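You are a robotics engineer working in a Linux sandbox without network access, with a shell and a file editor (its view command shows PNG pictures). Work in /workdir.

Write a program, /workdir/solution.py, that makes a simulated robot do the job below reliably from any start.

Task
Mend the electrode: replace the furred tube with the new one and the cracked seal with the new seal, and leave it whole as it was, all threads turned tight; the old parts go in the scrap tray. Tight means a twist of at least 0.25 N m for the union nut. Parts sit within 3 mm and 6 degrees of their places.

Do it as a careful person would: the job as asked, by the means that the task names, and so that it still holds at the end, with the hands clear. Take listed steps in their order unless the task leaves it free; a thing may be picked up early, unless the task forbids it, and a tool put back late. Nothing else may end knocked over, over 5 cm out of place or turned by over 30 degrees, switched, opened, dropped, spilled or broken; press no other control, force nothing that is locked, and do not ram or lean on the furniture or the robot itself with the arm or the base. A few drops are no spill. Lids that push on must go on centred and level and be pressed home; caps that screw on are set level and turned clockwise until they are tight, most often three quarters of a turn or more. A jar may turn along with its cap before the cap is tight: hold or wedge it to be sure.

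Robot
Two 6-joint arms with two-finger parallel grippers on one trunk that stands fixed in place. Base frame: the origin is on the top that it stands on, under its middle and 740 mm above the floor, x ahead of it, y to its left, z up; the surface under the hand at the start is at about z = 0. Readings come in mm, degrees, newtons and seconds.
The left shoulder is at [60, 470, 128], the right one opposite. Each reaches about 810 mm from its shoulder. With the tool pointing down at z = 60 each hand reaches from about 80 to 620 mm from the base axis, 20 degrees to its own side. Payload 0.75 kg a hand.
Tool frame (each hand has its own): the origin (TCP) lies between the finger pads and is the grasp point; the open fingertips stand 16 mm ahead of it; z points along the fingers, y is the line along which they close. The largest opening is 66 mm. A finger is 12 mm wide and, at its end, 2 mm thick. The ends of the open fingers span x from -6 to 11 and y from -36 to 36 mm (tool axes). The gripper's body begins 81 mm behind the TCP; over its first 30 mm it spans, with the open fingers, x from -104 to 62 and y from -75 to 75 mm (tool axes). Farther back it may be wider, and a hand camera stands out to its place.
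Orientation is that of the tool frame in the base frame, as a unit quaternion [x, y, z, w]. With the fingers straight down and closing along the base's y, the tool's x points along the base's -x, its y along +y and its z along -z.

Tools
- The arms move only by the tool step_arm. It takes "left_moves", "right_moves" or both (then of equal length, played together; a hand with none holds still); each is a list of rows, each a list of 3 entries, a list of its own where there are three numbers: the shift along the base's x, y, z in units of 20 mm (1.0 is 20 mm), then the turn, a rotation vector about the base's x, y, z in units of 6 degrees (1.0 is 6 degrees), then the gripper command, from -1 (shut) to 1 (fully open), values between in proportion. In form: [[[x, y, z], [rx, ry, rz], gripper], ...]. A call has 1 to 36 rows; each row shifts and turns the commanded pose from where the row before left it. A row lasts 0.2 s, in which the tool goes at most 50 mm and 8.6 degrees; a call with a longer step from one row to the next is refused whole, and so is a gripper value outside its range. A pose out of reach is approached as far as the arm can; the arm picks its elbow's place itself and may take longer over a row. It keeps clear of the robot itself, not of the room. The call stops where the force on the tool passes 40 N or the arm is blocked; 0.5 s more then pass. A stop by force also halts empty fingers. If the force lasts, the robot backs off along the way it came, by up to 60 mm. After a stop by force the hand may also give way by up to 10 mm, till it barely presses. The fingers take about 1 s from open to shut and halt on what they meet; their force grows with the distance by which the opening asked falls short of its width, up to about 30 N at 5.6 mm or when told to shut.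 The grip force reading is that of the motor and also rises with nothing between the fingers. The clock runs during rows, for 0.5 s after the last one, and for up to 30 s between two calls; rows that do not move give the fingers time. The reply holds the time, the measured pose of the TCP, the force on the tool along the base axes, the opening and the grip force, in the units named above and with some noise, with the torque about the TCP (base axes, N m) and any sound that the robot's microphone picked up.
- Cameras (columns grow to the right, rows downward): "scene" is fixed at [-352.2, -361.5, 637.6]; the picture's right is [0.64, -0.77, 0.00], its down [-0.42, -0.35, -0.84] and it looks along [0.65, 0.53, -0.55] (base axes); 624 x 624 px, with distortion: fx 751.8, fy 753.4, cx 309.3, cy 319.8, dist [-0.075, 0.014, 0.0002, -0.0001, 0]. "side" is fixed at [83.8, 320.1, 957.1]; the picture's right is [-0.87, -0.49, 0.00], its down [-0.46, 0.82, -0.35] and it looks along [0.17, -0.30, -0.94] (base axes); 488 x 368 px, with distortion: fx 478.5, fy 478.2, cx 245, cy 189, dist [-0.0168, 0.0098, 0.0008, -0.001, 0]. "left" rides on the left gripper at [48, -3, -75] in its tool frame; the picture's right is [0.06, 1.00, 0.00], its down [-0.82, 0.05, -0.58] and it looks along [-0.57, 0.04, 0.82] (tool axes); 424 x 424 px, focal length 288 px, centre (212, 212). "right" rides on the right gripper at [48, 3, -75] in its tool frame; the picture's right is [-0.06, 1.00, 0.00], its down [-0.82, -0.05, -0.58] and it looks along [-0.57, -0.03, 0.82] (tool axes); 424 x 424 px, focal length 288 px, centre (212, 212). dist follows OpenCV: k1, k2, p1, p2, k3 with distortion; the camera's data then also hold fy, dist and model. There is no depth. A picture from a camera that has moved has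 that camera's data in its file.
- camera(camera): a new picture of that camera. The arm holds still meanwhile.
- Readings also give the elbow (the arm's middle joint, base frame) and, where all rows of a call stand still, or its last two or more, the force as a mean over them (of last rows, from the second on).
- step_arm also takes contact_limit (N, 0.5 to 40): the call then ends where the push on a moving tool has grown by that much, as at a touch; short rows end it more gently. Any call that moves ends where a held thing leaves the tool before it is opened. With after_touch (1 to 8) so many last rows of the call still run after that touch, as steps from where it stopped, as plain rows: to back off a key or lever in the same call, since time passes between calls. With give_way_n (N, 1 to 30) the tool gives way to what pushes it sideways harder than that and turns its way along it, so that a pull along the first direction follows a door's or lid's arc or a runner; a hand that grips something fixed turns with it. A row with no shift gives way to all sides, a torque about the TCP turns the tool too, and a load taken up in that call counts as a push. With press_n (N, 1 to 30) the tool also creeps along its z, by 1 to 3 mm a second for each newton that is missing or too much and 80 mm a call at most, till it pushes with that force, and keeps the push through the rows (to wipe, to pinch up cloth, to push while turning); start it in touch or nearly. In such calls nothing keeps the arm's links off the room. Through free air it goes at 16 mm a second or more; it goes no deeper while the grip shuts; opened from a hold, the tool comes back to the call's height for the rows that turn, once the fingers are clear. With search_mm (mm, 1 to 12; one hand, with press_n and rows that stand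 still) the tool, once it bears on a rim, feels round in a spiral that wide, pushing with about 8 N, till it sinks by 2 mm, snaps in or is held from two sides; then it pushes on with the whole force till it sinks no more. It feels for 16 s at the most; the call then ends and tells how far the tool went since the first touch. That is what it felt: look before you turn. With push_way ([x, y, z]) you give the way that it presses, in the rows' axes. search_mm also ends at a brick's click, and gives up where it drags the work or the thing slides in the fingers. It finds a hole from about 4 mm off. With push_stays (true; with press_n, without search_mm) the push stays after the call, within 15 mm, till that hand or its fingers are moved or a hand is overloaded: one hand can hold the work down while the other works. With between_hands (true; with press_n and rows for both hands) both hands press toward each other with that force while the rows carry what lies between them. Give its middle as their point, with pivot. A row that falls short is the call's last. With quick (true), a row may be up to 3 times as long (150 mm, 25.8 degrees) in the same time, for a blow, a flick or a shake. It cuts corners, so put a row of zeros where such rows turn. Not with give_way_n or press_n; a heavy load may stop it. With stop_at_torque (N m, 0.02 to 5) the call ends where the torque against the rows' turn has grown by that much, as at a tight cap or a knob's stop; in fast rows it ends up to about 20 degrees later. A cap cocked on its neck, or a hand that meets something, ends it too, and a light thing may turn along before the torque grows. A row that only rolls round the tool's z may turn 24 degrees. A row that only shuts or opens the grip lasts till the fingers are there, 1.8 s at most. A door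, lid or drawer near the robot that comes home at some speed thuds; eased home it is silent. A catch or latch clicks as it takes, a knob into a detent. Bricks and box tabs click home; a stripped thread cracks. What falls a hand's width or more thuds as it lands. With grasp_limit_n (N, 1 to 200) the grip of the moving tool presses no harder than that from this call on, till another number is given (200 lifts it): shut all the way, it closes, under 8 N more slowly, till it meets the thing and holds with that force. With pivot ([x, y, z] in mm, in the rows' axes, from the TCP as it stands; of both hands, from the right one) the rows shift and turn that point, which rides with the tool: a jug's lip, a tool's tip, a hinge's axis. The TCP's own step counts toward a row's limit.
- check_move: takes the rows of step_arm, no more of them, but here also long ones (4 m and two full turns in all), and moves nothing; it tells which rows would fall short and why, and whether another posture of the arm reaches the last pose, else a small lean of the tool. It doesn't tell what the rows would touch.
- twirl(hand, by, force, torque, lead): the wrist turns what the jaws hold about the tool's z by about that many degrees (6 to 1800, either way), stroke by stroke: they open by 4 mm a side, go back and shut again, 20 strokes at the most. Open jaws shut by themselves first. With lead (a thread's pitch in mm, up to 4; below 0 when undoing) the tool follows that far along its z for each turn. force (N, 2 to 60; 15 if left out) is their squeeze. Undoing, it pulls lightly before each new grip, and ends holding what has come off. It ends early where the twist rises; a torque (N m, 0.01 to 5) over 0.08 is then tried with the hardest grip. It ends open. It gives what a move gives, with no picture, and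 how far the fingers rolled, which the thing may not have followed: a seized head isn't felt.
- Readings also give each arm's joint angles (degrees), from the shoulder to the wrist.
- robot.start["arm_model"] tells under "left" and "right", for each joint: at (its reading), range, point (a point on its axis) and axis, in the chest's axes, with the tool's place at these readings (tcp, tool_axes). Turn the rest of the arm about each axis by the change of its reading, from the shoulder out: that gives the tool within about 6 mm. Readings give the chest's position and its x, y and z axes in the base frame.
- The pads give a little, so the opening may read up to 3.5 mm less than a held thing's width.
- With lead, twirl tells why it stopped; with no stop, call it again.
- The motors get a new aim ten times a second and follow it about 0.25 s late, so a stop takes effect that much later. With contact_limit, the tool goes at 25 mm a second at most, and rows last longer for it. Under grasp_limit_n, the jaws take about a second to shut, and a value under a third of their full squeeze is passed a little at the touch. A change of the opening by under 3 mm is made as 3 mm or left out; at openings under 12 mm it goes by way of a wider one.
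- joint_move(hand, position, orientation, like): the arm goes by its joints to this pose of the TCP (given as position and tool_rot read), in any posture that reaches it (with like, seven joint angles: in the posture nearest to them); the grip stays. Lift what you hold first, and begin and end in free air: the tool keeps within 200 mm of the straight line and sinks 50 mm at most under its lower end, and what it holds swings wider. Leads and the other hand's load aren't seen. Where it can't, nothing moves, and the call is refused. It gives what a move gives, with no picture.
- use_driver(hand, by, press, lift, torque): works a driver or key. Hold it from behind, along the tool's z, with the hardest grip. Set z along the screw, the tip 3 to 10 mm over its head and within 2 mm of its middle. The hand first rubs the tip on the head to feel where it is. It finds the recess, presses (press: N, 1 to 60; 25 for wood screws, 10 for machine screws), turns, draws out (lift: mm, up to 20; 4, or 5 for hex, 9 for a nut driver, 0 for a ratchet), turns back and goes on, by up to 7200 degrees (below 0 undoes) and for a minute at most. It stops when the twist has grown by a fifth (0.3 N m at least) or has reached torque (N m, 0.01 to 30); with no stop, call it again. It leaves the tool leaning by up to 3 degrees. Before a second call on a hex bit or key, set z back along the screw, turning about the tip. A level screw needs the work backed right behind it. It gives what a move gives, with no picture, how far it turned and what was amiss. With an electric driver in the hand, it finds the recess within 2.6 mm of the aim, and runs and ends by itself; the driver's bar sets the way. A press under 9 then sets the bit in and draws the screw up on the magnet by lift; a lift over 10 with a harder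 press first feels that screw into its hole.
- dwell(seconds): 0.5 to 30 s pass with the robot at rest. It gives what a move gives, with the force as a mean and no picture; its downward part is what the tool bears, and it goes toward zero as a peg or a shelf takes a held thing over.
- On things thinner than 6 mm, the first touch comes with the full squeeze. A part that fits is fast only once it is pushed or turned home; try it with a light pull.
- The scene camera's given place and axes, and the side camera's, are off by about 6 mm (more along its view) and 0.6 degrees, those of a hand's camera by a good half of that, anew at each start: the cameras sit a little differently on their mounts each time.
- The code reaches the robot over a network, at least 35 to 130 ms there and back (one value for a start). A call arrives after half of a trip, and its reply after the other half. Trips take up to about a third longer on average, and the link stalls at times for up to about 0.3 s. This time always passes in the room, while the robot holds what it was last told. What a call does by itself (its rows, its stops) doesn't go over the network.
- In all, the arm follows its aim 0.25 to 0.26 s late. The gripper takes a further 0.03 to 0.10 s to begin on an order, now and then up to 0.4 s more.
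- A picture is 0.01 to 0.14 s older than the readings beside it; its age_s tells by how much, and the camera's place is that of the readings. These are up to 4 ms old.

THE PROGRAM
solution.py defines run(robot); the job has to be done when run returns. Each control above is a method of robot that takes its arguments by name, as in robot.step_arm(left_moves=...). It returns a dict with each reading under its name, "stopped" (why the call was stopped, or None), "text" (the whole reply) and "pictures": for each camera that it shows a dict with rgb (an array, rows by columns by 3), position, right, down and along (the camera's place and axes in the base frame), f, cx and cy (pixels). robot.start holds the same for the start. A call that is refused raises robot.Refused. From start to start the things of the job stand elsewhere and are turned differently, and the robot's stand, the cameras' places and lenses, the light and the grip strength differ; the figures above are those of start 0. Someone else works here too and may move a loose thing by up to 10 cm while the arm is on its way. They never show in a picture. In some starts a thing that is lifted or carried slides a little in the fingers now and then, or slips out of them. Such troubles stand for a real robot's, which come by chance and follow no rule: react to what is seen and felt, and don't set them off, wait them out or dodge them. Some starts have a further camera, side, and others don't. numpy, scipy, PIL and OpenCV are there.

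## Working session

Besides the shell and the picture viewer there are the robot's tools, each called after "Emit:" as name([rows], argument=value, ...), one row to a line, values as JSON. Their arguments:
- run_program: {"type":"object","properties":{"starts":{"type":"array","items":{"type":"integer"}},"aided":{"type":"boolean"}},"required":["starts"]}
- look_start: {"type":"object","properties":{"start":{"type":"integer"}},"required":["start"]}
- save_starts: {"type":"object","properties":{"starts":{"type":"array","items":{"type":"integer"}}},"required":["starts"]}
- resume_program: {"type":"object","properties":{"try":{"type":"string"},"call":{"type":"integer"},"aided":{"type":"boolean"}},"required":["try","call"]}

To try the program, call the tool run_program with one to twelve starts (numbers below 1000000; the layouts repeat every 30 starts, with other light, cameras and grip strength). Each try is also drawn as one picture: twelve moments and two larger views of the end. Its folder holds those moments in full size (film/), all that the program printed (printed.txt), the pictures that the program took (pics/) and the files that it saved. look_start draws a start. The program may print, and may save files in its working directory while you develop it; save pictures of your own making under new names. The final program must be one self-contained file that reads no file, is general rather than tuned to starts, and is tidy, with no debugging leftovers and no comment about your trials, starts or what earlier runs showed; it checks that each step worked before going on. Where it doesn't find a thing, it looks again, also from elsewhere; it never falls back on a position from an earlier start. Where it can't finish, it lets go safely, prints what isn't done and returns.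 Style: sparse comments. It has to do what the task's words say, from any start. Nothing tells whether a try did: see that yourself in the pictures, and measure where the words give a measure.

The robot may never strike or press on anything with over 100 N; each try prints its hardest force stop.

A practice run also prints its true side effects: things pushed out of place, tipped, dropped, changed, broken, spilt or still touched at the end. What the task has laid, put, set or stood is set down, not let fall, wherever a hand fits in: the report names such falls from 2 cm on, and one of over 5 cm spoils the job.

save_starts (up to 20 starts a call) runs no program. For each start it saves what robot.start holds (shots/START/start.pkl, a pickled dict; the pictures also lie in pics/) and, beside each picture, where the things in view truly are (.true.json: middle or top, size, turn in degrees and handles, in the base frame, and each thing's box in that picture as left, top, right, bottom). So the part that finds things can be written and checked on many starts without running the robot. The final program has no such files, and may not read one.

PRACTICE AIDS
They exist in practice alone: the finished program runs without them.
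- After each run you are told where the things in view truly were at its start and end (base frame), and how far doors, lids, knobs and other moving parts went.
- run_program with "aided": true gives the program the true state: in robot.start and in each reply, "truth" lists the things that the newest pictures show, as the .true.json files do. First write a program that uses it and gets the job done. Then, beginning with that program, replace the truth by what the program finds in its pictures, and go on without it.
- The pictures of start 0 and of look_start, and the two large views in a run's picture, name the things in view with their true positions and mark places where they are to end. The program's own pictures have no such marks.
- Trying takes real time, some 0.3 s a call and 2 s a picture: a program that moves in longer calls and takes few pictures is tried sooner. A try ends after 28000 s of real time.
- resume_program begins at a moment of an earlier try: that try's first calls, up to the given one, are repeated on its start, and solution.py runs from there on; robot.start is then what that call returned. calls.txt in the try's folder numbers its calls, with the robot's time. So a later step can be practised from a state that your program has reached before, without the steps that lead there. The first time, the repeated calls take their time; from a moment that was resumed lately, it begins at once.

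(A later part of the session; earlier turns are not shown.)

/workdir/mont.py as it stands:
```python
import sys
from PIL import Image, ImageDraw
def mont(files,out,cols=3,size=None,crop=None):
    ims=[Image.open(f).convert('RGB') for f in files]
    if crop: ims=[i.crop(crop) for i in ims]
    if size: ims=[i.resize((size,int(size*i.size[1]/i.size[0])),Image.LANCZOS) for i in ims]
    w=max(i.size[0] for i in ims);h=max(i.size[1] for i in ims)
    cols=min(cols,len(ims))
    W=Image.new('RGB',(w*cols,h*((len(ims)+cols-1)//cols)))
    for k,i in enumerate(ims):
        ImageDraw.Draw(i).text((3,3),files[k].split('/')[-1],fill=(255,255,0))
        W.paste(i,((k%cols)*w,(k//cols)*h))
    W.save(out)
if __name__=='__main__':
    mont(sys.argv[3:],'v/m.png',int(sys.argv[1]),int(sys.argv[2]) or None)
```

```bash
cd /workdir; sed -n 305,548p src/g_job.py; cat src/h_run.py
```

```text
        """Carries the held part to over its seat, where it will be looked for if it slips out from now on."""
        grasp = self.held
        self.approach(site, lambda: grasp.tool(site.at(z)), back)
        self.places[grasp.part] = site, seat, MIDDLE

    def lower(self, site, seat, offset=(0, 0, 0)):
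        """Lowers the held part step by step along the fixture's axis, until it goes no deeper."""
        grasp, stalls = self.held, 0
        while stalls < 2:
            z = grasp.foot()[2]
            goal = max(z - 4 - 2 * stalls, seat - 1.5)
            self.active.glide(grasp.tool(site.at(goal) + offset + self.trim), speed=4)
            note('lower', grasp.foot() - site.at(0), lean(grasp.pose()), np.array(self.active.read('ft_force')), seen(self))
            if grasp.foot()[2] < seat + 0.8:
                break
            stalls = stalls + 1 if grasp.foot()[2] > z - 0.7 else 0
            self.trim = np.clip(self.trim + (site.at(0) + offset - grasp.foot()) * [0.7, 0.7, 0], -3.5, 3.5)
        return grasp.foot()[2]

    def line_up(self, site, z, offset=(0, 0, 0), across=0.7):
        grasp, hand = self.held, self.active
        hand.glide(grasp.tool(site.at(z + (4 if grasp.part is ELECTRODE_HEAD else 1)) + offset), speed=6)
        self.sight(site)
        for _ in range(3):
            hand.settle(grasp.tool(site.at(z) + offset), grasp.G[:3, 3], across=across, height=2)
            self.sight(site)
            if norm((grasp.foot() - site.at(z) - offset)[:2]) < across + 0.5 and lean(grasp.pose()) < 2.5:
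                break

    def insert(self, site, entry, seat, slack, feel_from=0):
        """Lines the held part up with its foot at the entry's height, and lowers it to its seat.

        Where it bears on a rim, it feels round for the hole, from the given try on.
        """
        grasp, hand = self.held, self.active
        for k in range(4):
            offset = toward(hand.outward(site.at(0)) + 180 * k) * 1.5 * (k > 1)
            self.line_up(site, entry, offset)
            if self.lower(site, seat, offset) > seat + slack and k >= feel_from:
                hand.send([], still=3, press_n=5, search_mm=4, push_way=[0, 0, -1])
                note('SEARCH', grasp.foot() - site.at(0), extra(self.link.last), seen(self))
                self.trim = np.zeros(3)
            if grasp.foot()[2] < seat + slack:
                return
            note('AGAIN')
        raise Trouble(f'the {grasp.part.name} does not go into the {site.name}')

    def let_go(self, opening=OPEN):
        hand, part = self.active, self.held.part
        self.held.check()
        for _ in range(3):
            hand.relax()
            hand.set_grip(part.width + 8)
            if hand.width() > part.width + 4:
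                break
            # The fingers are hemmed in, and have to come up a little.
            hand.set_grip(0, part.force)
            hand.glide(raised(hand.pose(), 6), speed=4)
        else:
            raise Trouble('the fingers do not open')
        self.held = None
        if opening > hand.grip:
            hand.set_grip(opening)

    def leave(self, play, opening=OPEN):
        part = self.held.part
        site, z, _ = self.places[part]
        self.let_go(opening)
        site.put(part, z, play=play)

    def upright(self, site, z, xy=MIDDLE):
        return standing(site.at(z, xy), self.active.outward(site.at(z, xy)))

    # -------- the union nut

    def onto_nut(self):
        self.use(self.main)
        hand, holder = self.main, self.holder

        def at(z):
            return tool_pose(holder.at(z), hand.outward(holder.at(z)))

        self.approach(holder, lambda: at(NUT_GRIP), OVER_ELECTRODE - NUT_GRIP)
        hand.glide(at(OVER_ELECTRODE - 20), at(135), speed=12)
        self.sight(holder)
        hand.glide(at(NUT_GRIP + 3), speed=6)
        hand.settle(at(NUT_GRIP), across=1.5, height=2)
        hand.relax()

    def holds_nut(self):
        return abs(self.main.width() - UNION_NUT.width) < 2

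    def grip_nut(self, twist):
        """Turns the open hand to this angle, and grips the nut with the middle of the pads."""
        hand, pads = self.main, np.array([2.5, 0, 0])
        hand.roll(twist)
        goal = tool_pose(self.holder.at(NUT_GRIP), bearing(-hand.pose()[:3, 0])) @ pose(-pads)
        hand.settle(goal, pads, across=1.1, height=2, tries=5)
        hand.relax()
        hand.set_grip(0)
        if not self.holds_nut():
            raise Trouble('the union nut is not in the fingers')

    def place_nut(self, rise):
        self.rise_of_nut = rise
        shank = HEAD_SEAT + (rise if rise > NUT_TRAVEL + 2 else 0)
        self.holder.loose[ELECTRODE_HEAD] = placed(NUT, pose((0, 0, HEAD_SEAT + rise))) + placed(SHANK, pose((0, 0, shank)))

    def look_at_nut(self, expected, rises=(0, 2.5, 5, 7, 10, 14, 19)):
        """How far the nut stands above its tight place; the hand starts over it."""
        hand, holder = self.main, self.holder
        hand.roll(0)
        hand.glide(tool_pose(holder.at(max(140, hand.pose()[2, 3])), hand.outward(holder.at(0)), 12), speed=10)
        self.place_nut(expected)
        guesses = [self.upright(holder, HEAD_SEAT + rise) for rise in rises]
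        W = self.spot(self.sight(holder), UNION_NUT, guesses, (0.3, 0.3, 4, 0.3, 0.3, 0.01), holder)
        self.place_nut(W[2, 3] - HEAD_SEAT)
        note('nut', self.rise_of_nut, seen(self, 'nut'))
        return self.rise_of_nut

    def undo_nut(self):
        hand = self.main
        self.onto_nut()
        for _ in range(int((NUT_TRAVEL - self.rise_of_nut) / 1.7) + 1):
            self.grip_nut(-160)
            hand.roll(160)
            hand.set_grip(OPEN)
        if self.look_at_nut(NUT_TRAVEL) < NUT_TRAVEL - 0.9:
            raise Trouble('the union nut is still on its thread')

    def nip(self):
        """Turns the nut on in small steps; gives the highest twist that was read, as a mean over two steps."""
        hand, twists, best = self.main, [0.0], 0.0
        while len(twists) < 8 and best < FIRM and hand.twist() > -165:
            hand.roll(hand.twist() - 5)
            note('nip', hand.twist(), hand.width(), np.array(hand.read('torque')), seen(self, 'nut'))
            if not self.holds_nut():
                break
            twists.append(hand.read('torque')[2])
            best = max(best, np.mean(twists[-2:]))
        return best

    def tighten_nut(self):
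        hand = self.main
        self.onto_nut()
        for stroke in range(8):
            self.grip_nut(160)
            stopped = hand.roll(-140, 22 if self.rise_of_nut - 1.7 * stroke > 3 else 12, stop_at_torque=0.25)
            note('stroke', stopped, hand.twist(), hand.width(), np.array(hand.read('torque')), apply(inv(hand.pose()), self.holder.at(NUT_GRIP)), seen(self, 'nut'))
            tight = stopped and self.nip() >= TIGHT
            hand.relax()
            hand.set_grip(OPEN)
            if tight:
                break
        home = self.look_at_nut(0) < 1
        if tight and not home:
            self.undo_nut()
        if not (tight and home):
            raise Trouble('the union nut does not go home')

    # -------- the head

    def head_grasp(self):
        self.use(self.main)
        return self.plan(ELECTRODE_HEAD, [self.holder.at(131)], 12, [self.main])

    def spot_head(self, view):
        guesses = [self.upright(self.rest, PLATE + more) for more in (0, 6, 19.5)]
        return self.spot(view, ELECTRODE_HEAD, guesses, (1.5, 1.5, 2, 2, 2, 0.01), self.rest)

    def fetch_head(self):
        grasp, hand, (site, z, _) = self.head_grasp(), self.main, self.places[ELECTRODE_HEAD]
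        if site is self.holder:
            self.approach(site, lambda: grasp.tool(site.at(z)), 25)
            rise = self.look_at_nut(NUT_TRAVEL)
            where = self.upright(site, z + (rise if rise > NUT_TRAVEL + 2 else 0))
        else:
            where = self.spot_head(self.approach(site, lambda: grasp.tool(site.at(z)), 45))
        self.hover(grasp, site, where)
        self.take(grasp, site, where)
        if site is self.holder:
            self.error_at_head = hand.error
        hand.glide(grasp.tool(site.at(z + 25)), speed=5)
        hand.glide(grasp.tool(site.at(CLEAR)), grasp.tool(site.at(HEAD_CLEAR)), speed=10)
        self.occluders(hand.look())

    def press_tip(self):
        if self.link.heard('pop'):
            self.main.send([], still=4, press_n=12, push_way=[0, 0, -1])

    def park_head(self):
        hand, holder, rest = self.main, self.holder, self.rest
        if not self.held:
            self.fetch_head()
        holder.put(FURRED_TUBE, TUBE_SEAT, play=2)
        holder.put(CRACKED_SEAL, SEAL_SEAT)
        self.bring(rest, PLATE, 31, 30)
        self.insert(rest, 31, PLATE, 3)
        self.press_tip()
        self.leave(play=3)
        hand.glide(hand.pose() @ pose((0, 0, -45)), speed=12)
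        W = self.spot_head(self.sight(rest))
        if W[2, 3] > PLATE + 4 or lean(W) > 6:
            raise Trouble('the head does not stand in its rest')

    def return_head(self):
        holder = self.holder
        if not self.held:
            self.fetch_head()
        self.bring(holder, HEAD_SEAT, HEAD_CLEAR, 0)
        self.insert(holder, 130, 94, 6, feel_from=3)
        self.insert(holder, 91, HEAD_SEAT, 2.5)
        self.press_tip()
        holder.loose = {}
        self.leave(play=0)
        if self.look_at_nut(NUT_TRAVEL) > NUT_TRAVEL + 2:
            raise Trouble('the head is not down in the holder')

    # -------- taking a seal from wherever it lies

    def surroundings(self, part):
        fixtures = [placed(site.model(without=part), site.T) for site in (self.holder, self.stand, self.rest)]
        return sum(fixtures, placed(TRAY_SHELL, self.tray.T))

    def resting(self, part, view, W):
        """A ring's pose W, slid along the line of sight until the ring lies on what is under it."""
        rim, solids = np.array([15 * toward(a) for a in range(0, 360, 10)]), self.surroundings(part)
        ray, flat = W[:3, 3] - view.T[:3, 3], view.on_level(inv(view.T) @ W, 0)
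        if lean(W) < 12 and min(solid.distance(apply(flat, rim)) for solid in solids) > 1:
            return flat
        for z in np.arange(22, -1, -0.25):
            T = pose(ray * (z - W[2, 3]) / ray[2]) @ W
            if headway(solids, apply(T, rim)) <= 0:
                break
        return T

    def spot_seal(self, part, view, site, guess):
        if guess[2, 3] > SEAL_SEAT - 1:
            return self.spot(view, part, [guess], (4, 4, 1.5, 8, 8, 0.01), site, 30)
        guess = pose(view.ring(part.solids, guess[:3, 3], 80)[1] - guess[:3, 3]) @ guess
        for sigma, reach in (((8, 8, 4, 8, 8, 0.01), 16), ((2, 2, 0.1, 8, 8, 0.01), 0)):
            guess = self.resting(part, view, self.spot(view, part, [guess], sigma, site, reach))
        note('rests', guess[:3, 3] - site.at(0), lean(guess), guess[:3, 3], seen(self, part.name))
        return guess


def run(robot):
    job = Job(robot)
    steps = [(job.survey, 'finding the things'),
             (job.undo_nut, 'undoing the union nut'),
             (job.park_head, 'standing the head in its rest'),
             (job.scrap_tube, 'laying the furred tube in the tray'),
             (job.scrap_seal, 'laying the cracked seal in the tray'),
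             (job.fit_tube, 'fitting the new tube'),
             (job.fit_seal, 'fitting the new seal'),
             (job.return_head, 'putting the head back'),
             (job.tighten_nut, 'tightening the union nut'),
             (job.stand_back, 'taking the hands clear')]
    for done, (step, _) in enumerate(steps):
        try:
            job.attempt(step)
        except Trouble as trouble:
            job.give_up()
            print(f'Stopped: {trouble}. Not done:', ', '.join(name for _, name in steps[done:]) + '.')
            return
    print('The electrode is mended.', *(f'The {name} was let go in the tray, but not seen there.' for name in job.unseen))
```

```bash
cd /workdir; ls runs/044_start54 runs/044_start54/pics | head -60; grep -v '^ ' runs/044_start54/notes.txt | cut -c1-200 | head -90
```

```text
runs/044_start54:
calls.txt
film
film.png
fit_0006_001.jpg
fit_0006_002.jpg
fit_0006_003.jpg
fit_0006_004.jpg
fit_0006_005.jpg
fit_0006_006.jpg
fit_0006_007.jpg
fit_0006_008.jpg
fit_0006_009.jpg
fit_0006_010.jpg
fit_0006_011.jpg
fit_0006_012.jpg
fit_0006_013.jpg
fit_0006_014.jpg
fit_0006_015.jpg
fit_0006_016.jpg
fit_0006_017.jpg
fit_0006_018.jpg
fit_0006_019.jpg
fit_0006_020.jpg
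fit_0006_021.jpg
fit_0006_022.jpg
fit_0006_023.jpg
fit_0006_024.jpg
fit_0006_025.jpg
fit_0006_026.jpg
fit_0006_027.jpg
fit_0006_028.jpg
fit_0006_029.jpg
fit_0006_030.jpg
fit_0006_031.jpg
fit_0006_032.jpg
fit_0006_033.jpg
fit_0006_034.jpg
fit_0006_035.jpg
fit_0006_036.jpg
fit_0008_037.jpg
fit_0008_038.jpg
fit_0008_039.jpg
fit_0008_040.jpg
fit_0008_041.jpg
fit_0008_042.jpg
fit_0008_043.jpg
fit_0008_044.jpg
fit_0008_045.jpg
fit_0008_046.jpg
fit_0008_047.jpg
fit_0008_048.jpg
fit_0008_049.jpg
fit_0008_050.jpg
fit_0008_051.jpg
fit_0008_052.jpg
fit_0008_053.jpg
fit_0008_054.jpg
fit_0008_055.jpg
fit_0008_056.jpg
0 ===== survey 0.0
6 find holder 0.77
6 find stand 0.67
6 find stand 0.82
6 find tray 0.58
6 find tray 0.9
6 find rest 0.85
8 first rest 0.96 324.87 [5.95, -8.03, 0.0]
11 sight rest 2 0.82 243.2 [-1.87, -0.36, 0.25, -0.33, 3.15, -0.01]  tube[140, -162, 49] t0 seal[140, -212, 17] t0 nut[160, 0, 91] t0
11 ===== undo_nut 15.8
15 first holder 0.84 235.55 [-12.22, -12.93, 0.0]
17 sight holder 2 0.93 203.92 [-1.18, 0.06, 5.32, 0.38, 2.72, -0.62]  tube[140, -162, 49] t0 seal[140, -212, 17] t0 nut[160, 0, 91] t0
19 sight holder 2 0.86 169.03 [-1.82, -1.07, 4.53, 0.48, 2.57, -0.27]  tube[140, -162, 49] t0 seal[140, -212, 17] t0 nut[160, 0, 91] t0
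55 sight holder 2 0.79 138.13 [-0.63, -1.6, 3.91, 0.62, 2.57, -0.16]  tube[140, -162, 49] t0 seal[140, -212, 17] t0 nut[159, 0, 98] t0
55 spot union nut 0.68 106.13 [-0.11, 0.03, 72.91] 0.1 tube[140, -162, 49] t0 seal[140, -212, 17] t0 nut[159, 0, 98] t0
55 nut 6.91 nut[159, 0, 98] t0
55 ===== park_head 96.1
59 sight holder 2 0.82 116.38 [-0.29, -1.02, 3.29, 0.59, 2.56, -0.34]  tube[140, -162, 49] t0 seal[140, -212, 17] t0 nut[159, 0, 98] t0
62 sight holder g 0.85 109.86 [-0.54, -0.98, 3.58, 0.58, 2.62, -0.35]  tube[140, -162, 49] t0 seal[140, -212, 17] t0 nut[159, 0, 98] t0
62 spot union nut 0.66 94.47 [-0.1, -0.02, 72.86] 0.07 tube[140, -162, 49] t0 seal[140, -212, 17] t0 nut[159, 0, 98] t0
62 nut 6.86 nut[159, 0, 98] t0
64 sight holder g 0.82 107.84 [-0.59, -1.04, 3.68, 0.57, 2.6, -0.34]  tube[140, -162, 49] t0 seal[140, -212, 17] t0 nut[159, 0, 98] t0
69 took head 19.5 12.2 [0.43, -0.26, 0.45, -0.13, 0.24, 0.23] tube[140, -162, 49] t0 seal[140, -212, 17] t0 nut[159, 0, 98] t0
73 held 1 0.9 [-1.23, -0.02, -0.06, 0.19, -0.76, -0.01]
77 held 1 0.98 [0.23, 0.09, -0.5, -0.15, 0.2, 0.0]
77 sight rest g 0.86 83.0 [-3.16, -0.03, -0.33, -0.27, 3.2, 0.02] [-6.1, 8.88, 57.37] shank[244, 240, 104] t1
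79 held 1 0.97 [0.02, -0.01, -0.03, -0.01, 0.03, 0.0]
79 sight rest g 0.86 71.89 [-3.09, -0.15, -0.38, -0.28, 3.2, 0.09] [-0.47, 3.13, 31.04] shank[250, 234, 78] t1
84 held 1 0.97 [-0.08, -0.02, -0.01, 0.04, -0.1, -0.0]
84 sight rest g 0.88 71.0 [-2.64, -0.18, -0.49, -0.28, 3.19, 0.14] [0.66, -0.68, 31.24] shank[251, 231, 78] t1
85 lower [-1.3, 1.89, 25.15] 0.48 [1.1, 0.9, 0.1] shank[249, 233, 72] t1
86 lower [-0.76, 0.59, 18.55] 0.59 [0.7, 0.6, 0.5] shank[249, 232, 65] t1
87 lower [-0.81, 0.23, 11.45] 0.57 [0.4, 0.0, 1.2] shank[250, 231, 58] t1
88 lower [0.6, -1.29, 6.44] 0.25 [-1.2, 0.5, 7.7] shank[250, 231, 53] t1
93 sight rest 2 0.83 154.06 [-2.9, 1.58, 5.17, 0.15, 3.51, 0.48]  tube[140, -162, 49] t0 seal[140, -212, 17] t0 nut[250, 232, 31] t0
93 spot head 0.98 119.83 [-1.39, 2.48, 11.04] 1.17 tube[140, -162, 49] t0 seal[140, -212, 17] t0 nut[250, 232, 31] t0
93 RETRY the head does not stand in its rest tube[140, -162, 49] t0 seal[140, -212, 17] t0 shank[250, 232, 53] t0 guard[250, 232, 62] t0 nut[250, 232, 31] t0 tip[250, 232, 102] t0 tray[152, -301, 13] 
98 sight rest 2 0.85 164.86 [-2.81, 0.92, 7.82, 0.88, 3.63, 0.28]  tube[140, -162, 49] t0 seal[140, -212, 17] t0 nut[250, 232, 31] t0
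98 spot head 0.96 119.51 [-1.61, 3.49, 13.91] 1.48 tube[140, -162, 49] t0 seal[140, -212, 17] t0 nut[250, 232, 31] t0
100 sight rest 2 0.91 143.75 [-2.16, 1.58, 6.71, 0.78, 3.72, 0.39]  tube[140, -162, 49] t0 seal[140, -212, 17] t0 nut[250, 232, 31] t0
103 took head 19.5 11.6 [-0.44, -0.97, 0.29, 0.09, -0.12, 0.88] tube[140, -162, 49] t0 seal[140, -212, 17] t0 nut[250, 232, 31] t0
107 held 1 0.91 [0.62, 0.16, 0.43, -0.03, 0.89, 0.0]
110 held 1 0.98 [0.09, 0.02, -0.21, -0.02, 0.09, 0.0]
110 sight rest g 0.82 91.39 [-2.65, 0.65, 6.91, 0.76, 3.71, 0.37] [-6.72, 10.81, 69.0] shank[243, 240, 108] t1
112 held 1 0.97 [0.17, -0.02, 0.06, 0.02, 0.18, -0.0]
112 sight rest g 0.79 71.5 [-2.47, 1.78, 6.84, 0.79, 3.73, 0.35] [-0.72, 4.03, 31.13] shank[250, 232, 71] t1
114 held 1 0.93 [3.33, 0.42, -0.96, -0.28, 2.3, 0.01]
114 sight rest g 0.8 72.37 [-2.2, 2.05, 6.95, 0.79, 3.73, 0.35] [-1.58, 3.73, 31.56] shank[250, 230, 71] t1
117 held 1 0.97 [4.01, 0.17, -1.15, -0.11, 2.87, 0.0]
117 sight rest g 0.8 85.28 [-2.02, 2.13, 6.7, 0.81, 3.72, 0.35] [-1.88, 3.8, 30.27] shank[250, 230, 70] t1
121 held 1 0.96 [4.73, 0.07, -1.61, -0.07, 3.48, 0.0]
121 sight rest g 0.87 98.0 [-1.83, 2.22, 6.27, 0.83, 3.72, 0.4] [-2.31, 4.17, 30.19] shank[250, 230, 70] t2
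122 lower [-0.62, 1.44, 26.18] 0.03 [6.3, -9.1, -4.5] shank[249, 231, 65] t1
123 lower [0.45, 0.48, 21.37] 0.29 [0.0, 2.6, 0.7] shank[250, 230, 61] t2
124 lower [-0.04, 0.28, 16.28] 0.2 [0.7, 0.7, 1.8] shank[250, 230, 55] t2
125 lower [1.36, -1.98, 14.11] 0.49 [0.2, 3.4, 7.8] shank[250, 230, 53] t3
126 lower [1.87, -2.48, 14.12] 0.61 [2.2, -0.3, 12.2] shank[250, 229, 53] t4
127 lower [2.26, -3.31, 14.2] 1.55 [5.3, -3.9, 9.2] shank[250, 229, 53] t3
128 SEARCH [4.41, -6.9, 11.99] ['the left tool went since the first touch: [1.6, -4.3, -2.4]'] shank[251, 228, 54] t7
128 AGAIN
130 held 1 0.88 [6.81, 1.53, -5.6, -1.18, 5.73, 0.07]
130 sight rest g 0.91 110.66 [-1.75, 2.5, 6.5, 0.82, 3.71, 0.41] [-7.58, 3.94, 40.01] shank[246, 228, 79] t4
141 held 1 0.92 [2.03, -1.74, -1.35, 1.31, 1.68, -0.08]
141 sight rest g 0.83 106.0 [-1.21, 3.69, 6.43, 0.84, 3.7, 0.41] [-5.21, -1.13, 34.11] shank[247, 226, 73] t2
152 held 1 0.94 [3.31, -0.97, -2.27, 0.77, 2.81, -0.06]
152 sight rest g 0.75 99.95 [-0.53, 4.92, 6.15, 0.87, 3.69, 0.42] [-5.12, -0.67, 33.93] shank[247, 225, 73] t0
163 held 1 0.94 [4.24, -0.27, -3.55, 0.21, 3.78, -0.02]
163 sight rest g 0.76 99.0 [-0.01, 5.92, 6.07, 0.89, 3.68, 0.44] [-5.06, 0.02, 34.41] shank[248, 224, 73] t1
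164 lower [-3.05, -4.29, 34.24] 1.25 [2.9, -5.3, 9.1] shank[248, 224, 73] t1
165 lower [-1.46, -5.81, 34.31] 1.81 [-5.7, 3.4, 20.9] shank[249, 224, 73] t2
166 SEARCH [-6.0, -1.51, 31.39] ['the left tool went since the first touch: [-3.4, 0.9, -2.6]'] shank[245, 225, 73] t1
166 AGAIN
168 held 11 0.87 [0.87, 0.78, -4.53, -0.68, 2.16, 0.06]
168 sight rest 2 0.71 113.34 [-1.83, 4.93, 6.88, 1.47, 2.44, 0.57] [1.51, 7.75, 35.75] shank[253, 231, 73] t3
179 held 4 0.84 [5.77, 1.83, -6.07, -1.57, 5.93, 0.17]
179 sight rest g 0.69 87.0 [-2.26, 3.96, 7.0, 1.45, 2.42, 0.58] [2.91, 6.81, 35.92] shank[255, 228, 73] t4
190 held 30 0.78 [4.74, -0.5, -5.19, 0.45, 5.29, -0.06]
190 sight rest g 0.81 58.0 [-4.03, 1.46, 8.67, 1.33, 2.39, 0.58] [-0.78, 1.22, 35.92] shank[254, 224, 73] t3
201 held 30 0.67 [3.63, -0.99, -4.26, 1.01, 4.58, -0.16]
201 sight rest g 1.0 32.0 [-2.26, 3.96, 7.0, 1.45, 2.42, 0.58] [5.19, -3.69, 36.35] shank[254, 224, 73] t2
202 lower [6.31, -2.68, 36.53] 1.04 [-7.2, 7.9, 12.0] shank[254, 224, 73] t3
203 lower [3.15, -1.52, 36.91] 1.82 [6.2, -5.9, 15.5] shank[252, 225, 73] t1
204 SEARCH [0.46, -3.29, 38.42] ["left hand out of reach, approached as far as the arm can: row 3 (row 3: the arm can't take that pose from this posture; short by 0.0 mm and 0.0 degrees)", 'the left t
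204 AGAIN
206 held 30 0.73 [1.42, -0.82, -1.89, 0.84, 1.56, -0.08]
206 sight rest g 0.49 13.72 [-2.26, 3.96, 7.0, 1.45, 2.42, 0.58] [-3.66, 0.47, 38.17] shank[252, 226, 73] t1
217 held 30 0.69 [1.47, -0.48, -1.42, 0.5, 1.82, -0.08]
217 sight rest g 0.77 10.0 [-2.26, 3.96, 7.0, 1.45, 2.42, 0.58] [-0.08, -1.98, 37.01] shank[253, 226, 73] t0
228 held 30 0.69 [1.27, -0.47, -1.24, 0.5, 1.58, -0.07]
228 sight rest g 0.79 11.0 [-2.26, 3.96, 7.0, 1.45, 2.42, 0.58] [0.77, -1.89, 36.7] shank[252, 226, 73] t0
```

```bash
cd /workdir; ls runs/044_start54 | grep -E 'fit_00(11|84|93|98)' ; cat src/d_model.py; cat src/c_view.py
```

```text
fit_0011_067.jpg
fit_0011_068.jpg
fit_0084_136.jpg
fit_0084_137.jpg
fit_0084_138.jpg
fit_0084_139.jpg
fit_0093_140.jpg
fit_0093_141.jpg
fit_0093_142.jpg
fit_0093_143.jpg
fit_0093_144.jpg
fit_0098_145.jpg
fit_0098_146.jpg
fit_0098_147.jpg
fit_0098_148.jpg
fit_0098_149.jpg
# ---------------------------------------------------------------- the things of the job

def holder_solids():
    solids = [box(0, 0, 68, 96, 0, 25.6, BLUE), box(0, 0, 40, 40, 0, 29.5, ORANGE),
              tube(39.5, 0, 29.5, 72, COPPER), tube(36.2, 20.5, 72, 82, PINK), tube(24.5, 20.5, 82, 85, PINK),
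              tube(20.8, 0, 72, 80, BORE, edges=False)]
    solids += [tube(9.5, 0, 25.6, 30.2, SCREW, x, y) for x in (24, -24) for y in (38, -38)]
    for turn, colour in ((-90, AZURE), (90, RED)):
        nipple = [tube(9.7, 0, 34, 40.5, colour), tube(10, 0, 19, 34, UNKNOWN, edges=False)]
        solids += placed(nipple, pose((0, 0, 48.4), (turn, 0, 0)))
    return solids


def plate_solids(middle, length, socket, rails):
    solids = [box(0, middle, 51.8, length, 0, 5.8, BLACK), tube(19.8, 10, 5.8, 25.3, BLACK, y=socket)]
    solids += [box(0, rails + y, 33.7, 6, 5.8, 14, BLACK) for y in (8, -8)]
    return solids + [tube(6.8, 0, 5.8, 9, SCREW, -19 * k, middle + k * (length / 2 - 6.9)) for k in (1, -1)]


HOLDER = holder_solids()
STAND = plate_solids(-28, 111.8, 0, -50)
REST = plate_solids(-42, 139.8, -44, -84) + [tube(31.7, 22, 5.8, 25.3, BLACK)]
NUT = [tube(47, 0, 8, 36, UNKNOWN, edges=False), tube(46.5, 0, 36, 41, GOLD, edges=False),
       tube(44.2, 0, 42.1, 45.3, IVORY), tube(29.3, 21.4, 45.3, 69.5, IVORY)]
SHANK = [tube(20, 0, 0, 92, COPPER, edges=False), Solid('ball', pose((0, 0, 97)), 9.7, 0, 0, COPPER)]
HEAD = NUT + SHANK
OLD_TUBE = [tube(9, 0, 0, 85, UNKNOWN, edges=False)]
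OLD_SEAL = [tube(34.7, 25.7, 0.6, 5.4, RUBBER)]
NEW_TUBE = [tube(8.4, 0, 0, 18, BRASS, edges=False), tube(9.1, 5.5, 18, 84, WHITE), tube(7.8, 5.5, 84, 85, WHITE)]
NEW_SEAL = [tube(34.7, 25.7, 0.6, 5.4, GREEN)]
TRAY = [box(0, 0, 110, 150, 0, 25, RED)]
TRAY_SHELL = [box(0, 0, 110, 150, 0, 4, RED)]
TRAY_SHELL += [box(53 * k, 0, 4, 150, 0, 25, RED) for k in (1, -1)] + [box(0, 73 * k, 110, 4, 0, 25, RED) for k in (1, -1)]


# ---------------------------------------------------------------- fitting solids to a picture

# Hue counts for more than brightness, which shading changes.
HUE = 2.2 * np.eye(3) - 1.2 / 3
# Weights on the logarithms of red, green and blue that set a colour off from the table.
TINTS = {BLUE: (0, -3, 3), RED: (1, -0.5, -0.5), BLACK: (0.3, -0.9, -0.7), GREEN: (0, 2, -2), RUBBER: (0, 0, -2.5)}


class View:
    def __init__(self, picture):
        rgb = np.ascontiguousarray(picture['rgb'])
        self.K = np.array([[picture['f'], 0, picture['cx'] - 0.5],
                           [0, picture.get('fy', picture['f']), picture['cy'] - 0.5], [0, 0, 1]])
        if 'dist' in picture:
            rgb = cv2.undistort(rgb, self.K, np.array(picture['dist'], float))
        self.rgb = rgb
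        self.img = cv2.GaussianBlur(rgb.astype(np.float32), (0, 0), 0.6)
        axes = np.array([picture['right'], picture['down'], picture['along']]).T
        self.T = pose(picture['position'], Rot.from_matrix(axes).as_rotvec(degrees=True))
        self.blind = np.zeros(rgb.shape[:2], bool)

    def likeness(self, colour):
        """How much each pixel looks like the green seal or the dark one, from about 0 to 1."""
        if colour == GREEN:
            return np.maximum(self.img[..., 1:2] - self.img[..., ::2].max(2, keepdims=True), -10) / 50
        vivid = self.img.max(2, keepdims=True) - 0.6 * self.img.min(2, keepdims=True)
        return np.clip(1.7 - 1.7 * vivid / np.percentile(vivid, 70), -0.5, 1.6)

    def showing(self, solids):
        """The view in which these solids stand out best.

        For the seals, all else takes the table's colour; for white ones, brass and copper are evened out.
        """
        view, colour = copy.copy(self), solids[-1].colour
        if colour in (GREEN, RUBBER):
            view.img = (self.likeness(colour) * np.subtract(colour, TABLE)[:3] + TABLE[:3]).astype(np.float32)
        elif colour == WHITE:
            red, _, blue = np.dsplit(self.img, 3)
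            warmth = np.clip(5 * (red - blue) / (red + blue + 30) - 0.4, 0, 1)
            view.img = ((1 - warmth) * self.img + 0.55 * warmth * BRASS[:3]).astype(np.float32)
        return view

    def pixels(self, P):
        q = P @ self.K.T
        return q[..., :2] / np.maximum(q[..., 2:], 1e-3)

    def rays(self, uv):
        return unit(np.c_[uv, np.ones(len(uv))] @ np.linalg.inv(self.K).T)

    def normals(self, P, tangents):
        return unit(self.pixels(P + 0.1 * tangents) - self.pixels(P))[:, ::-1] * [1, -1]

    def shows(self, P):
        uv = self.pixels(P)
        ok = (P[:, 2] > 10) & (uv > 3).all(1) & (uv < np.array(self.blind.shape[::-1]) - 4).all(1)
        ok[ok] = ~self.blind[uv[ok, 1].astype(int), uv[ok, 0].astype(int)]
        return ok

    def sample(self, uv):
        uv = uv.astype(np.float32)
        return cv2.remap(self.img, uv[..., 0], uv[..., 1], cv2.INTER_LINEAR, borderMode=cv2.BORDER_REPLICATE)

    def edges(self, solids, others=(), step=2.5):
        """Visible edge points of solids in the camera's frame, their image normals and expected contrast."""
        parts = [s.outline(step) for s in solids if s.edges]
        P, tangents = np.vstack([p for p, _ in parts]), np.vstack([t for _, t in parts])
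        keep = self.shows(P)
        P, uv, n = P[keep], self.pixels(P[keep]), self.normals(P[keep], tangents[keep])
        everything = list(solids) + list(others)
        across = np.vstack([uv + k * n for k in (-1.6, -0.3, 0.3, 1.6, 0)])
        depth, colour, which = cast(everything, self.rays(across))
        depth, which = depth.reshape(5, -1), which.reshape(5, -1)
        tone = np.log(colour.reshape(5, -1, 3) + 15) @ HUE
        change = tone[2] - tone[1]
        size = np.linalg.norm(change, axis=1)
        ok = (depth[4] > np.linalg.norm(P, axis=1) - 1.5) & (size > 0.15)
        ok &= np.linalg.norm(tone[3] - tone[0] - change, axis=1) < 0.75 * size
        ok &= np.array([s.colour != UNKNOWN for s in everything] + [True])[which].all(0)
        return P[ok], n[ok], unit(change[ok])

    def response(self, uv, n, change, reach):
        s = np.arange(-reach - 1, reach + 1.01, 0.5)
        profile = self.sample(uv[:, None] + s[None, :, None] * n[:, None])
        level = cv2.blur(profile, (9, 1))[:, 2:-2] + 15
        rise = ((profile[:, 4:] - profile[:, :-4]) / level) @ HUE
        along = np.einsum('nsc,nc->ns', rise, change)
        slope = np.einsum('nsc,nc->ns', profile[:, 3:-1] - profile[:, 1:-3], change @ HUE / level.mean(1))
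        return s[2:-2], along * np.clip(along / (np.linalg.norm(rise, axis=2) + 1e-6), 0, 1), slope

    def match(self, uv, n, change, reach):
        """For each edge point, the way along its normal to the picture's edge, and a weight."""
        s, strength, slope = self.response(uv, n, change, reach)
        peak = np.zeros_like(strength)
        top = (slope[:, 1:-1] >= slope[:, :-2]) & (slope[:, 1:-1] > slope[:, 2:])
        peak[:, 1:-1] = top * np.tanh(strength[:, 1:-1] / 0.35) * np.exp(-0.5 * (s[1:-1] / reach) ** 2)
        i, k = np.arange(len(uv)), np.clip(peak.argmax(1), 1, len(s) - 2)
        a, b, c = slope[i, k - 1], slope[i, k], slope[i, k + 1]
        shift = s[k] + 0.25 * np.clip((c - a) / np.maximum(2 * b - a - c, 1e-6), -1, 1)
        return shift, (peak[i, k] > 0.1) * np.clip(strength[i, k] / 0.2, 0, 1)

    def slide(self, P, n, change, reach):
        """Turn about the camera that best lays the edge points on the picture's edges."""
        uv = self.pixels(P)
        s, strength, _ = self.response(uv, n, change, int(reach * 1.5) + 10)
        strength = cv2.dilate(np.tanh(np.maximum(strength, 0) / 0.3), np.ones((1, 5)))
        strength -= cv2.blur(strength, (31, 1))
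        grid = np.arange(-reach, reach + 1, 2.0)
        shifts = np.stack(np.meshgrid(grid, grid), -1).reshape(-1, 2)
        index = np.clip(np.rint((shifts @ n.T - s[0]) * 2).astype(int), 0, len(s) - 1)
        best = shifts[strength[np.arange(len(uv)), index].mean(1).argmax()]
        return pose(rv=np.degrees(np.cross(*self.rays(uv.mean(0) + np.array([[0, 0], best])))))

    def fit(self, T, edges_at, sigma, frame=None, reach=0):
        """Refines the pose T (camera frame) of a thing whose edges are edges_at(T).

        sigma tells how far it may shift and turn along the axes of frame (the camera's if left out).
        Returns the pose, the share of edge points that lie on edges of the picture, and their number.
        """
        first, frame = T, np.eye(4) if frame is None else frame
        stiffness = np.diag(np.array(sigma, float) ** -2)
        for r in (reach, reach // 2) if reach > 8 else ():
            P, n, change = edges_at(T)
            if len(P) >= 10:
                T = self.slide(P, n, change, r) @ T
        for r in (7, 5, 4, 3, 2.5, 2):
            P, n, change = edges_at(T)
            if len(P) < 10:
                return first, 0.0, 0
            shift, weight = self.match(self.pixels(P), n, change, r)
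            goal, local = self.pixels(P) + shift[:, None] * n, apply(inv(T), P)
            for _ in range(3):
                P = apply(T, local)
                uv = self.pixels(P)
                error = ((goal - uv) * n).sum(1)
                g = np.c_[n * self.K[0, 0], -((uv - self.K[:2, 2]) * n).sum(1)] / P[:, 2:] @ frame[:3, :3]
                J = np.c_[g, np.radians(np.cross(apply(inv(frame), P), g))]
                w = weight / (1 + (error / (0.2 * r)) ** 2)
                off = gap(np.eye(4), inv(frame) @ T @ inv(first) @ frame)
                x = np.linalg.solve(J.T @ (J * w[:, None]) + stiffness, J.T @ (w * error) - stiffness @ off)
                T = frame @ pose(x[:3], x[3:]) @ inv(frame) @ T
        good = np.minimum(1.5 * weight, 1) * (np.abs(error) < 1)
        return T, float(good.mean()), float(good.sum())

    def fit_solids(self, T, solids, others, sigma, frame=None, reach=0, step=2.5):
        return self.fit(T, lambda X: self.edges(placed(solids, X), others, step), sigma, frame, reach)

    def tones(self, colour, places):
        """How much of this colour the picture shows at these places; nan where it does not see them."""
        P = apply(inv(self.T), places)
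        tone = np.log(self.sample(self.pixels(P)) + 15) @ TINTS[colour]
        return np.where(self.shows(P.reshape(-1, 3)).reshape(tone.shape), tone, np.nan).astype(np.float32)

    def footprints(self, slab, middle, radius, count=3):
        """The likeliest poses, within radius of middle, of a box that stands on the table."""
        cell, half = 3.0, (slab.a, slab.b)
        n = int((radius + max(half)) / cell)
        x, y = np.meshgrid(*[np.arange(-n, n + 1, dtype=np.float32) * cell] * 2)
        maps = [self.tones(slab.colour, np.dstack([x + middle[0], y + middle[1], 0 * x + z])) for z in (0, slab.h)]
        peaks = []
        for yaw in range(0, 180, 4):
            frame, turn = pose((*middle[:2], 0), (0, 0, yaw)), cv2.getRotationMatrix2D((n, n), yaw, 1)
            foot, top = (cv2.warpAffine(m, turn, m.shape, borderValue=np.nan) for m in maps)
            eye, score = apply(inv(frame), self.T[:3, 3]), 0
            for k, side in itertools.product((0, 1), (-1, 1)):
                tone = np.where(side * (eye[k] - (x, y)[k]) > 0, foot, top)
                edge = np.roll(tone, side, 1 - k) - np.roll(tone, -side, 1 - k)
                edge = np.tanh(np.maximum(np.nan_to_num(edge), 0) / 0.3)
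                edge = cv2.blur(edge, (1, int(1.8 * half[1] / cell)) if k == 0 else (int(1.8 * half[0] / cell), 1))
                score = score + np.sqrt(np.abs(np.roll(edge, -side * round(half[k] / cell), 1 - k)))
            score *= np.hypot(x, y) < radius
            for _ in range(count):
                i, j = np.unravel_index(score.argmax(), score.shape)
                peaks.append((score[i, j], frame @ pose((x[i, j], y[i, j], 0))))
                score[max(i - 5, 0):i + 6, max(j - 5, 0):j + 6] = 0
        best = []
        for _, T in sorted(peaks, key=lambda p: -p[0]):
            if len(best) < count and all(norm(T[:3, 3] - B[:3, 3]) > 15 for B in best):
                best.append(T)
        return best

    def ring(self, solids, middle, radius, before=None, wanted=lambda places: True):
        """How plainly a seal shows within radius of middle, and where its foot is if it lies at that height.

        What also shows in the view before, of the same fixed camera, does not count.
        """
        x, y = np.meshgrid(*[np.arange(-radius, radius + 1, 2.0)] * 2)
        places = np.dstack([x + middle[0], y + middle[1], 0 * x + middle[2]])
        off = np.abs(2 * np.hypot(*np.mgrid[-15:16, -15:16]) - (solids[0].a + solids[0].b) / 2)
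        kernel = (off < 3) / (off < 3).sum() - (off > 9) / (off > 9).sum()

        def tones(view):
            return view.showing(solids).tones(solids[0].colour, places + solids[0].h * UP)

        now = tones(self)
        thin = cv2.morphologyEx(np.nan_to_num(now, nan=9), cv2.MORPH_TOPHAT, np.ones((9, 9))) * np.isfinite(now)
        new = np.fmin(thin, now - tones(before)) if before else thin
        score = cv2.filter2D(np.clip(new, 0, 1), -1, kernel) * wanted(places)
        return float(score.max()), places[np.unravel_index(score.argmax(), score.shape)]

    def on_level(self, T, z):
        """The upright pose at height z (base frame) that looks like the pose T (camera frame)."""
        W, eye = self.T @ T, self.T[:3, 3]
        return pose(eye + (W[:3, 3] - eye) * (z - eye[2]) / (W[2, 3] - eye[2]), (0, 0, bearing(W[:3, 0])))

    def search(self, solids, middle, radius, others=()):
        """How well the solids, of which the first is a box on the table, fit at best, and where."""
        best = -1.0, None
        for place, flip in itertools.product(self.footprints(solids[0], middle, radius), (0, 180)):
            T = inv(self.T) @ place @ pose(rv=(0, 0, flip)) @ inv(solids[0].T)
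            T, share, count = self.fit_solids(T, solids, others, (8, 8, 4, 1, 1, 6), frame=T)
            best = max(best, (share * count / (count + 15), self.on_level(T, 0)), key=lambda b: b[0])
        return best
```

```bash
cd /workdir; cat src/f_grasp.py; cat src/b_solid.py; cat dev/dbg.py
```

```text
# ---------------------------------------------------------------- places and grasps

MIDDLE = np.zeros(2)
# The share of a model's edges that has to show for a fit to be trusted.
SURE = 0.7


class Site:
    """A fixture, and the loose things that are known to sit on it."""

    def __init__(self, name, solids):
        self.name, self.fixed, self.loose = name, solids, {}
        self.T, self.errors = None, {}

    def model(self, without=None):
        return self.fixed + [s for part, group in self.loose.items() if part is not without for s in group]

    def solids(self):
        return placed(self.model(), self.T)

    def put(self, part, z, xy=MIDDLE, play=0):
        T = pose((*xy, z))
        self.loose[part] = hiding(part.solids, T, play) if play else placed(part.solids, T)

    def at(self, z, xy=MIDDLE):
        return apply(self.T, (*xy, z))

    def middle(self):
        return apply(self.T, self.fixed[0].T[:3, 3])


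class Part:
    """A round thing that is gripped at this height over its foot, give or take the margin, at this depth along the fingers."""

    def __init__(self, name, solids, width, force, height, depth, margin):
        self.name, self.solids, self.width, self.force = name, solids, width, force
        self.height, self.pad, self.margin = height, np.array([3.4, 0, depth]), margin


class Grasp:
    """G is the part's pose in the tool's frame."""

    def __init__(self, hand, part, tilt):
        self.hand, self.part, self.tilt = hand, part, tilt
        self.G = inv(tool_pose((0, 0, part.height), 0, tilt) @ pose(-part.pad))

    def tool(self, foot, heading=None, axis=UP):
        """The tool's pose for the part standing with its foot here."""
        return standing(foot, self.hand.outward(foot) if heading is None else heading, axis) @ inv(self.G)

    def pose(self):
        return self.hand.pose() @ self.G

    def foot(self):
        return self.pose()[:3, 3]

    def holds(self):
        return self.hand.grip == 0 and abs(self.hand.width() - self.part.width) < 3.5

    def check(self):
        if not self.holds():
            raise Trouble(f'the {self.part.name} is not in the fingers')

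    def refit(self, view, others):
        """Finds how the part lies in the fingers; gives the share of its edges that were seen there."""
        C, pad, fits = inv(self.hand.mount), pose(self.part.pad), []
        view = view.showing(self.part.solids)
        for slide, swing in itertools.product((0, 3, -3, 7, 12, 17), (0, 5, -5, 11, -11)):
            G = pad @ pose(rv=(0, swing, 0)) @ inv(pad) @ self.G @ pose((0, 0, -slide))
            fits.append(view.fit_solids(C @ G, self.part.solids, others, (3, 1, 3, 1.5, 5, 0.5), frame=C @ pad, step=1.2))
            if fits[-1][1] > 0.85:
                break
        T, share, _ = max(fits, key=lambda f: f[1] * (1.07 if f is fits[0] else 1))
        note('held', len(fits), share, gap(self.G, self.hand.mount @ T))
        if share > SURE:
            G = self.hand.mount @ T
            self.G = G @ pose(rv=(0, 0, bearing(G[1, :3]) - 90))
        return share


# ---------------------------------------------------------------- solids

# Colours of upward faces, and how bright the sides are beside them.
TABLE, BLUE, BLACK, SCREW = (58, 88, 95, 1), (61, 89, 116, 0.68), (45, 52, 57, 0.62), (26, 29, 34, 0.9)
COPPER, BRASS, GOLD = (85, 62, 50, 1), (110, 85, 35, 1), (150, 125, 50, 1)
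IVORY, WHITE, GREEN = (135, 135, 122, 0.94), (150, 152, 150, 1), (65, 160, 92, 1)
RED, AZURE, ORANGE = (150, 55, 50, 1), (55, 95, 160, 1), (140, 110, 95, 0.75)
PINK, BORE, RUBBER, UNKNOWN = (140, 105, 85, 1), (50, 25, 15, 1), (45, 48, 48, 0.8), (0, 0, 0, 0)


class Solid:
    """A box (half sizes a, b), a tube (radii a, b) or a ball (radius a); edges tells whether to look for its outline."""

    def __init__(self, kind, T, a, b, h, colour, edges=True):
        self.kind, self.T, self.a, self.b, self.h, self.colour, self.edges = kind, T, a, b, h, colour, edges

    def hit(self, rays):
        """Distance along each ray from the origin, and the shade of the face met."""
        o, d = -self.T[:3, 3] @ self.T[:3, :3], rays @ self.T[:3, :3]
        d = np.where(np.abs(d) < 1e-9, 1e-9, d)
        if self.kind == 'ball':
            mid = -d @ o
            q = mid * mid - o @ o + self.a ** 2
            return np.where((q > 0) & (mid > 0), mid - np.sqrt(np.abs(q)), np.inf), np.ones(len(d))

        def span(r):
            flat = (d[:, :2] ** 2).sum(1)
            mid = -(d[:, :2] @ o[:2]) / flat
            q = mid * mid - (o[:2] @ o[:2] - r * r) / flat
            half = np.where(q > 0, np.sqrt(np.abs(q)), -1e6)
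            return mid - half, mid + half

        z0, z1 = np.sort([-o[2] / d[:, 2], (self.h - o[2]) / d[:, 2]], axis=0)
        if self.kind == 'box':
            half = np.array([self.a, self.b])
            near, far = np.sort([(-half - o[:2]) / d[:, :2], (half - o[:2]) / d[:, :2]], axis=0)
            s0, s1 = near.max(1), far.min(1)
        else:
            s0, s1 = span(self.a)
        t, shade = np.maximum(z0, s0), np.where(z0 > s0, 1.0, self.colour[3])
        if self.kind == 'tube' and self.b:
            i0, i1 = span(self.b)
            hole = (t > i0) & (t < i1)
            t, shade = np.where(hole, i1, t), np.where(hole & (self.colour != GREEN), 0.35, shade)
        return np.where((t < np.minimum(z1, s1)) & (t > 0), t, np.inf), shade

    def beside(self, P):
        """How far the points lie outside the solid's ground plan, and their heights over its foot."""
        p = apply(inv(self.T), P)
        if self.kind == 'box':
            return np.linalg.norm(np.maximum(np.abs(p[:, :2]) - (self.a, self.b), 0), axis=1), p[:, 2]
        return np.maximum(np.hypot(p[:, 0], p[:, 1]) - self.a, 0), p[:, 2]

    def low(self):
        return self.T[2, 3] + self.h < 20

    def distance(self, P):
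        across, z = self.beside(P)
        return float(np.hypot(across, np.maximum(np.abs(z - self.h / 2) - self.h / 2, 0)).min())

    def outline(self, step):
        """Points on the edges and on the silhouette seen from the origin, with their tangents."""
        o = -self.T[:3, 3] @ self.T[:3, :3]
        a, b, h = self.a, self.b, self.h
        points, tangents = [], []

        def line(p, q):
            p, q = np.array(p, float), np.array(q, float)
            n = max(int(round(norm(q - p), 1) / step), 1)
            points.append(p + np.outer((np.arange(n) + 0.5) / n, q - p))
            tangents.append(np.tile(unit(q - p), (n, 1)))

        def circle(centre, r, u=(1, 0, 0), v=(0, 1, 0)):
            n = max(int(2 * np.pi * round(r, 1) / step), 10)
            w = np.arange(n)[:, None] * 2 * np.pi / n
            points.append(centre + r * (np.cos(w) * u + np.sin(w) * v))
            tangents.append(np.cos(w) * v - np.sin(w) * u)

        if self.kind == 'box':
            corners = [(a, b), (-a, b), (-a, -b), (a, -b)]
            for p, q in zip(corners, corners[1:] + corners[:1]):
                line((*p, 0), (*q, 0))
                line((*p, h), (*q, h))
                line((*p, 0), (*p, h))
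        elif self.kind == 'ball':
            k, u = a * a / (o @ o), unit(np.cross(o, [0.1, 0.9, 0.3]))
            circle(o * k, a * np.sqrt(abs(1 - k)), u, np.cross(unit(o), u))
        else:
            for r, z in itertools.product((a, b) if b else (a,), (0, h)):
                circle(UP * z, r)
            far = norm(o[:2])
            for side in (1, -1) if far > a else ():
                w = np.arctan2(o[1], o[0]) + side * np.arccos(a / far)
                line((a * np.cos(w), a * np.sin(w), 0), (a * np.cos(w), a * np.sin(w), h))
        return apply(self.T, np.vstack(points)), np.vstack(tangents) @ self.T[:3, :3].T


def box(x, y, sx, sy, z0, z1, colour, edges=True):
    return Solid('box', pose((x, y, z0)), sx / 2, sy / 2, z1 - z0, colour, edges)


def tube(outer, bore, z0, z1, colour, x=0, y=0, edges=True):
    return Solid('tube', pose((x, y, z0)), outer / 2, bore / 2, z1 - z0, colour, edges)


def placed(solids, T):
    return [Solid(s.kind, T @ s.T, s.a, s.b, s.h, s.colour, s.edges) for s in solids]


def hiding(solids, T, margin=1.0):
    return [Solid(s.kind, T @ s.T, s.a + margin, s.b + margin if s.kind == 'box' else 0, s.h, UNKNOWN, False)
            for s in solids]


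def headway(solids, P):
    """How far the points can sink before one meets the table or a low solid."""
    ways = [P[:, 2]]
    for solid in solids:
        across, z = solid.beside(P)
        ways.append((z - solid.h)[(across == 0) & solid.low()])
    return float(np.concatenate(ways).min())


def cast(solids, rays):
    depth, which = np.full(len(rays), np.inf), np.full(len(rays), -1)
    colour = np.tile(np.array(TABLE[:3], float), (len(rays), 1))
    for i, solid in enumerate(solids):
        t, shade = solid.hit(rays)
        near = t < depth
        depth[near], which[near], colour[near] = t[near], i, np.outer(shade[near], solid.colour[:3])
    return depth, colour, which


import pickle as _pk, os as _os, traceback as _tb
LOG=[]; NOTES=[]
_call=Link.call
def _logged(self,name,**kw):
    r=_call(self,name,**kw)
    d=dict(r); LOG.append((name,kw,d))
    if r.get('stopped'): note('STOP',name,r['stopped'])
    return r
Link.call=_logged
def note(*a):
    NOTES.append('%d '%len(LOG)+' '.join(str(np.round(x,2).tolist()) if isinstance(x,(np.ndarray,float,np.floating)) else str(x) for x in a))
def extra(r): return [l for l in r['text'].split('\n') if not l.startswith(('left_','right_','chest','clock','left joints','right joints'))]
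def truth(r,*names):
    return ['%s %s t%s'%(t['name'].split()[-1] if 'new' not in t['name'] else t['name'],t['centre'],t.get('tilt')) for t in r.get('truth',[]) if 'centre' in t and any(n in t['name'] for n in names)]
def draw(view, solids, others=(), scale=2, crop=(0,0,424,300)):
    P,n,ch=view.edges(solids,others)
    im=cv2.resize((255*(view.rgb/255.)**0.75).astype(np.uint8),None,fx=scale,fy=scale,interpolation=cv2.INTER_CUBIC)
    if len(P):
        uv=view.pixels(P); sh,w=view.match(uv,n,ch,2)
        for p,s_,w_ in zip((uv+0.5)*scale-0.5,sh,w):
            cv2.circle(im,(int(p[0]*16),int(p[1]*16)),14,(255,255,0) if w_>0.3 and abs(s_)<1 else (255,0,255),-1,cv2.LINE_AA,4)
    if crop: im=im[crop[1]*scale:crop[3]*scale,crop[0]*scale:crop[2]*scale]
    return np.ascontiguousarray(im[...,::-1])
_fs=View.fit_solids
DRAW=True
def _fit_solids(self,T,solids,others,*a,**k):
    r=_fs(self,T,solids,others,*a,**k)
    if DRAW:
        _fit_solids.n+=1
        im=draw(self,placed(solids,r[0]),others,crop=(0,0,424,300) if self.rgb.shape[0]==424 else None)
        cv2.putText(im,'%d %.2f %d'%(len(LOG),r[1],r[2]),(5,30),0,0.9,(0,255,255),2)
        cv2.imwrite('fit_%04d_%03d.jpg'%(len(LOG),_fit_solids.n),im)
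    return r
_fit_solids.n=0
View.fit_solids=_fit_solids
def wrapped(f):
    def run(robot):
        try: f(robot)
        except Exception: note(_tb.format_exc()); print(_tb.format_exc()[-160:])
        finally:
            _pk.dump([('start',{},robot.start)]+LOG,open('log.pkl','wb')); open('notes.txt','w').write('\n'.join(NOTES)+'\n')
    return run
```

```bash
cd /workdir; R=runs/044_start54; python mont.py 2 800 $R/fit_0011_068.jpg $R/fit_0084_139.jpg $R/fit_0093_141.jpg $R/fit_0098_146.jpg; grep -h 'spot head' runs/0[34]*/notes.txt | awk '{gsub(/[\[\],]/,""); print $8}' | sort -n | awk '{a[NR]=$1} END{print NR, a[1], a[int(NR*0.1)], a[int(NR*0.5)], a[int(NR*0.9)], a[int(NR*0.97)], a[NR]}'; grep 'spot head' runs/0[34]*/notes.txt | awk '{l=$0; gsub(/[\[\],]/,""); if ($8>8) print l}' | cut -c1-120
```

```text
184 4.86 5.61 6.28 7.07 7.39 13.91
runs/041_start265/notes.txt:221 spot head 0.97 121.71 [-0.89, 0.12, 8.11] 0.65 tube[160, 50, 83] t0 seal[160, 51, 85] t0
runs/042_start114/notes.txt:94 spot head 0.94 113.65 [-0.38, 1.33, 9.89] 0.82 tube[140, -162, 49] t0 seal[140, -212, 17]
runs/044_start54/notes.txt:93 spot head 0.98 119.83 [-1.39, 2.48, 11.04] 1.17 tube[140, -162, 49] t0 seal[140, -212, 17]
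runs/044_start54/notes.txt:98 spot head 0.96 119.51 [-1.61, 3.49, 13.91] 1.48 tube[140, -162, 49] t0 seal[140, -212, 17]
```

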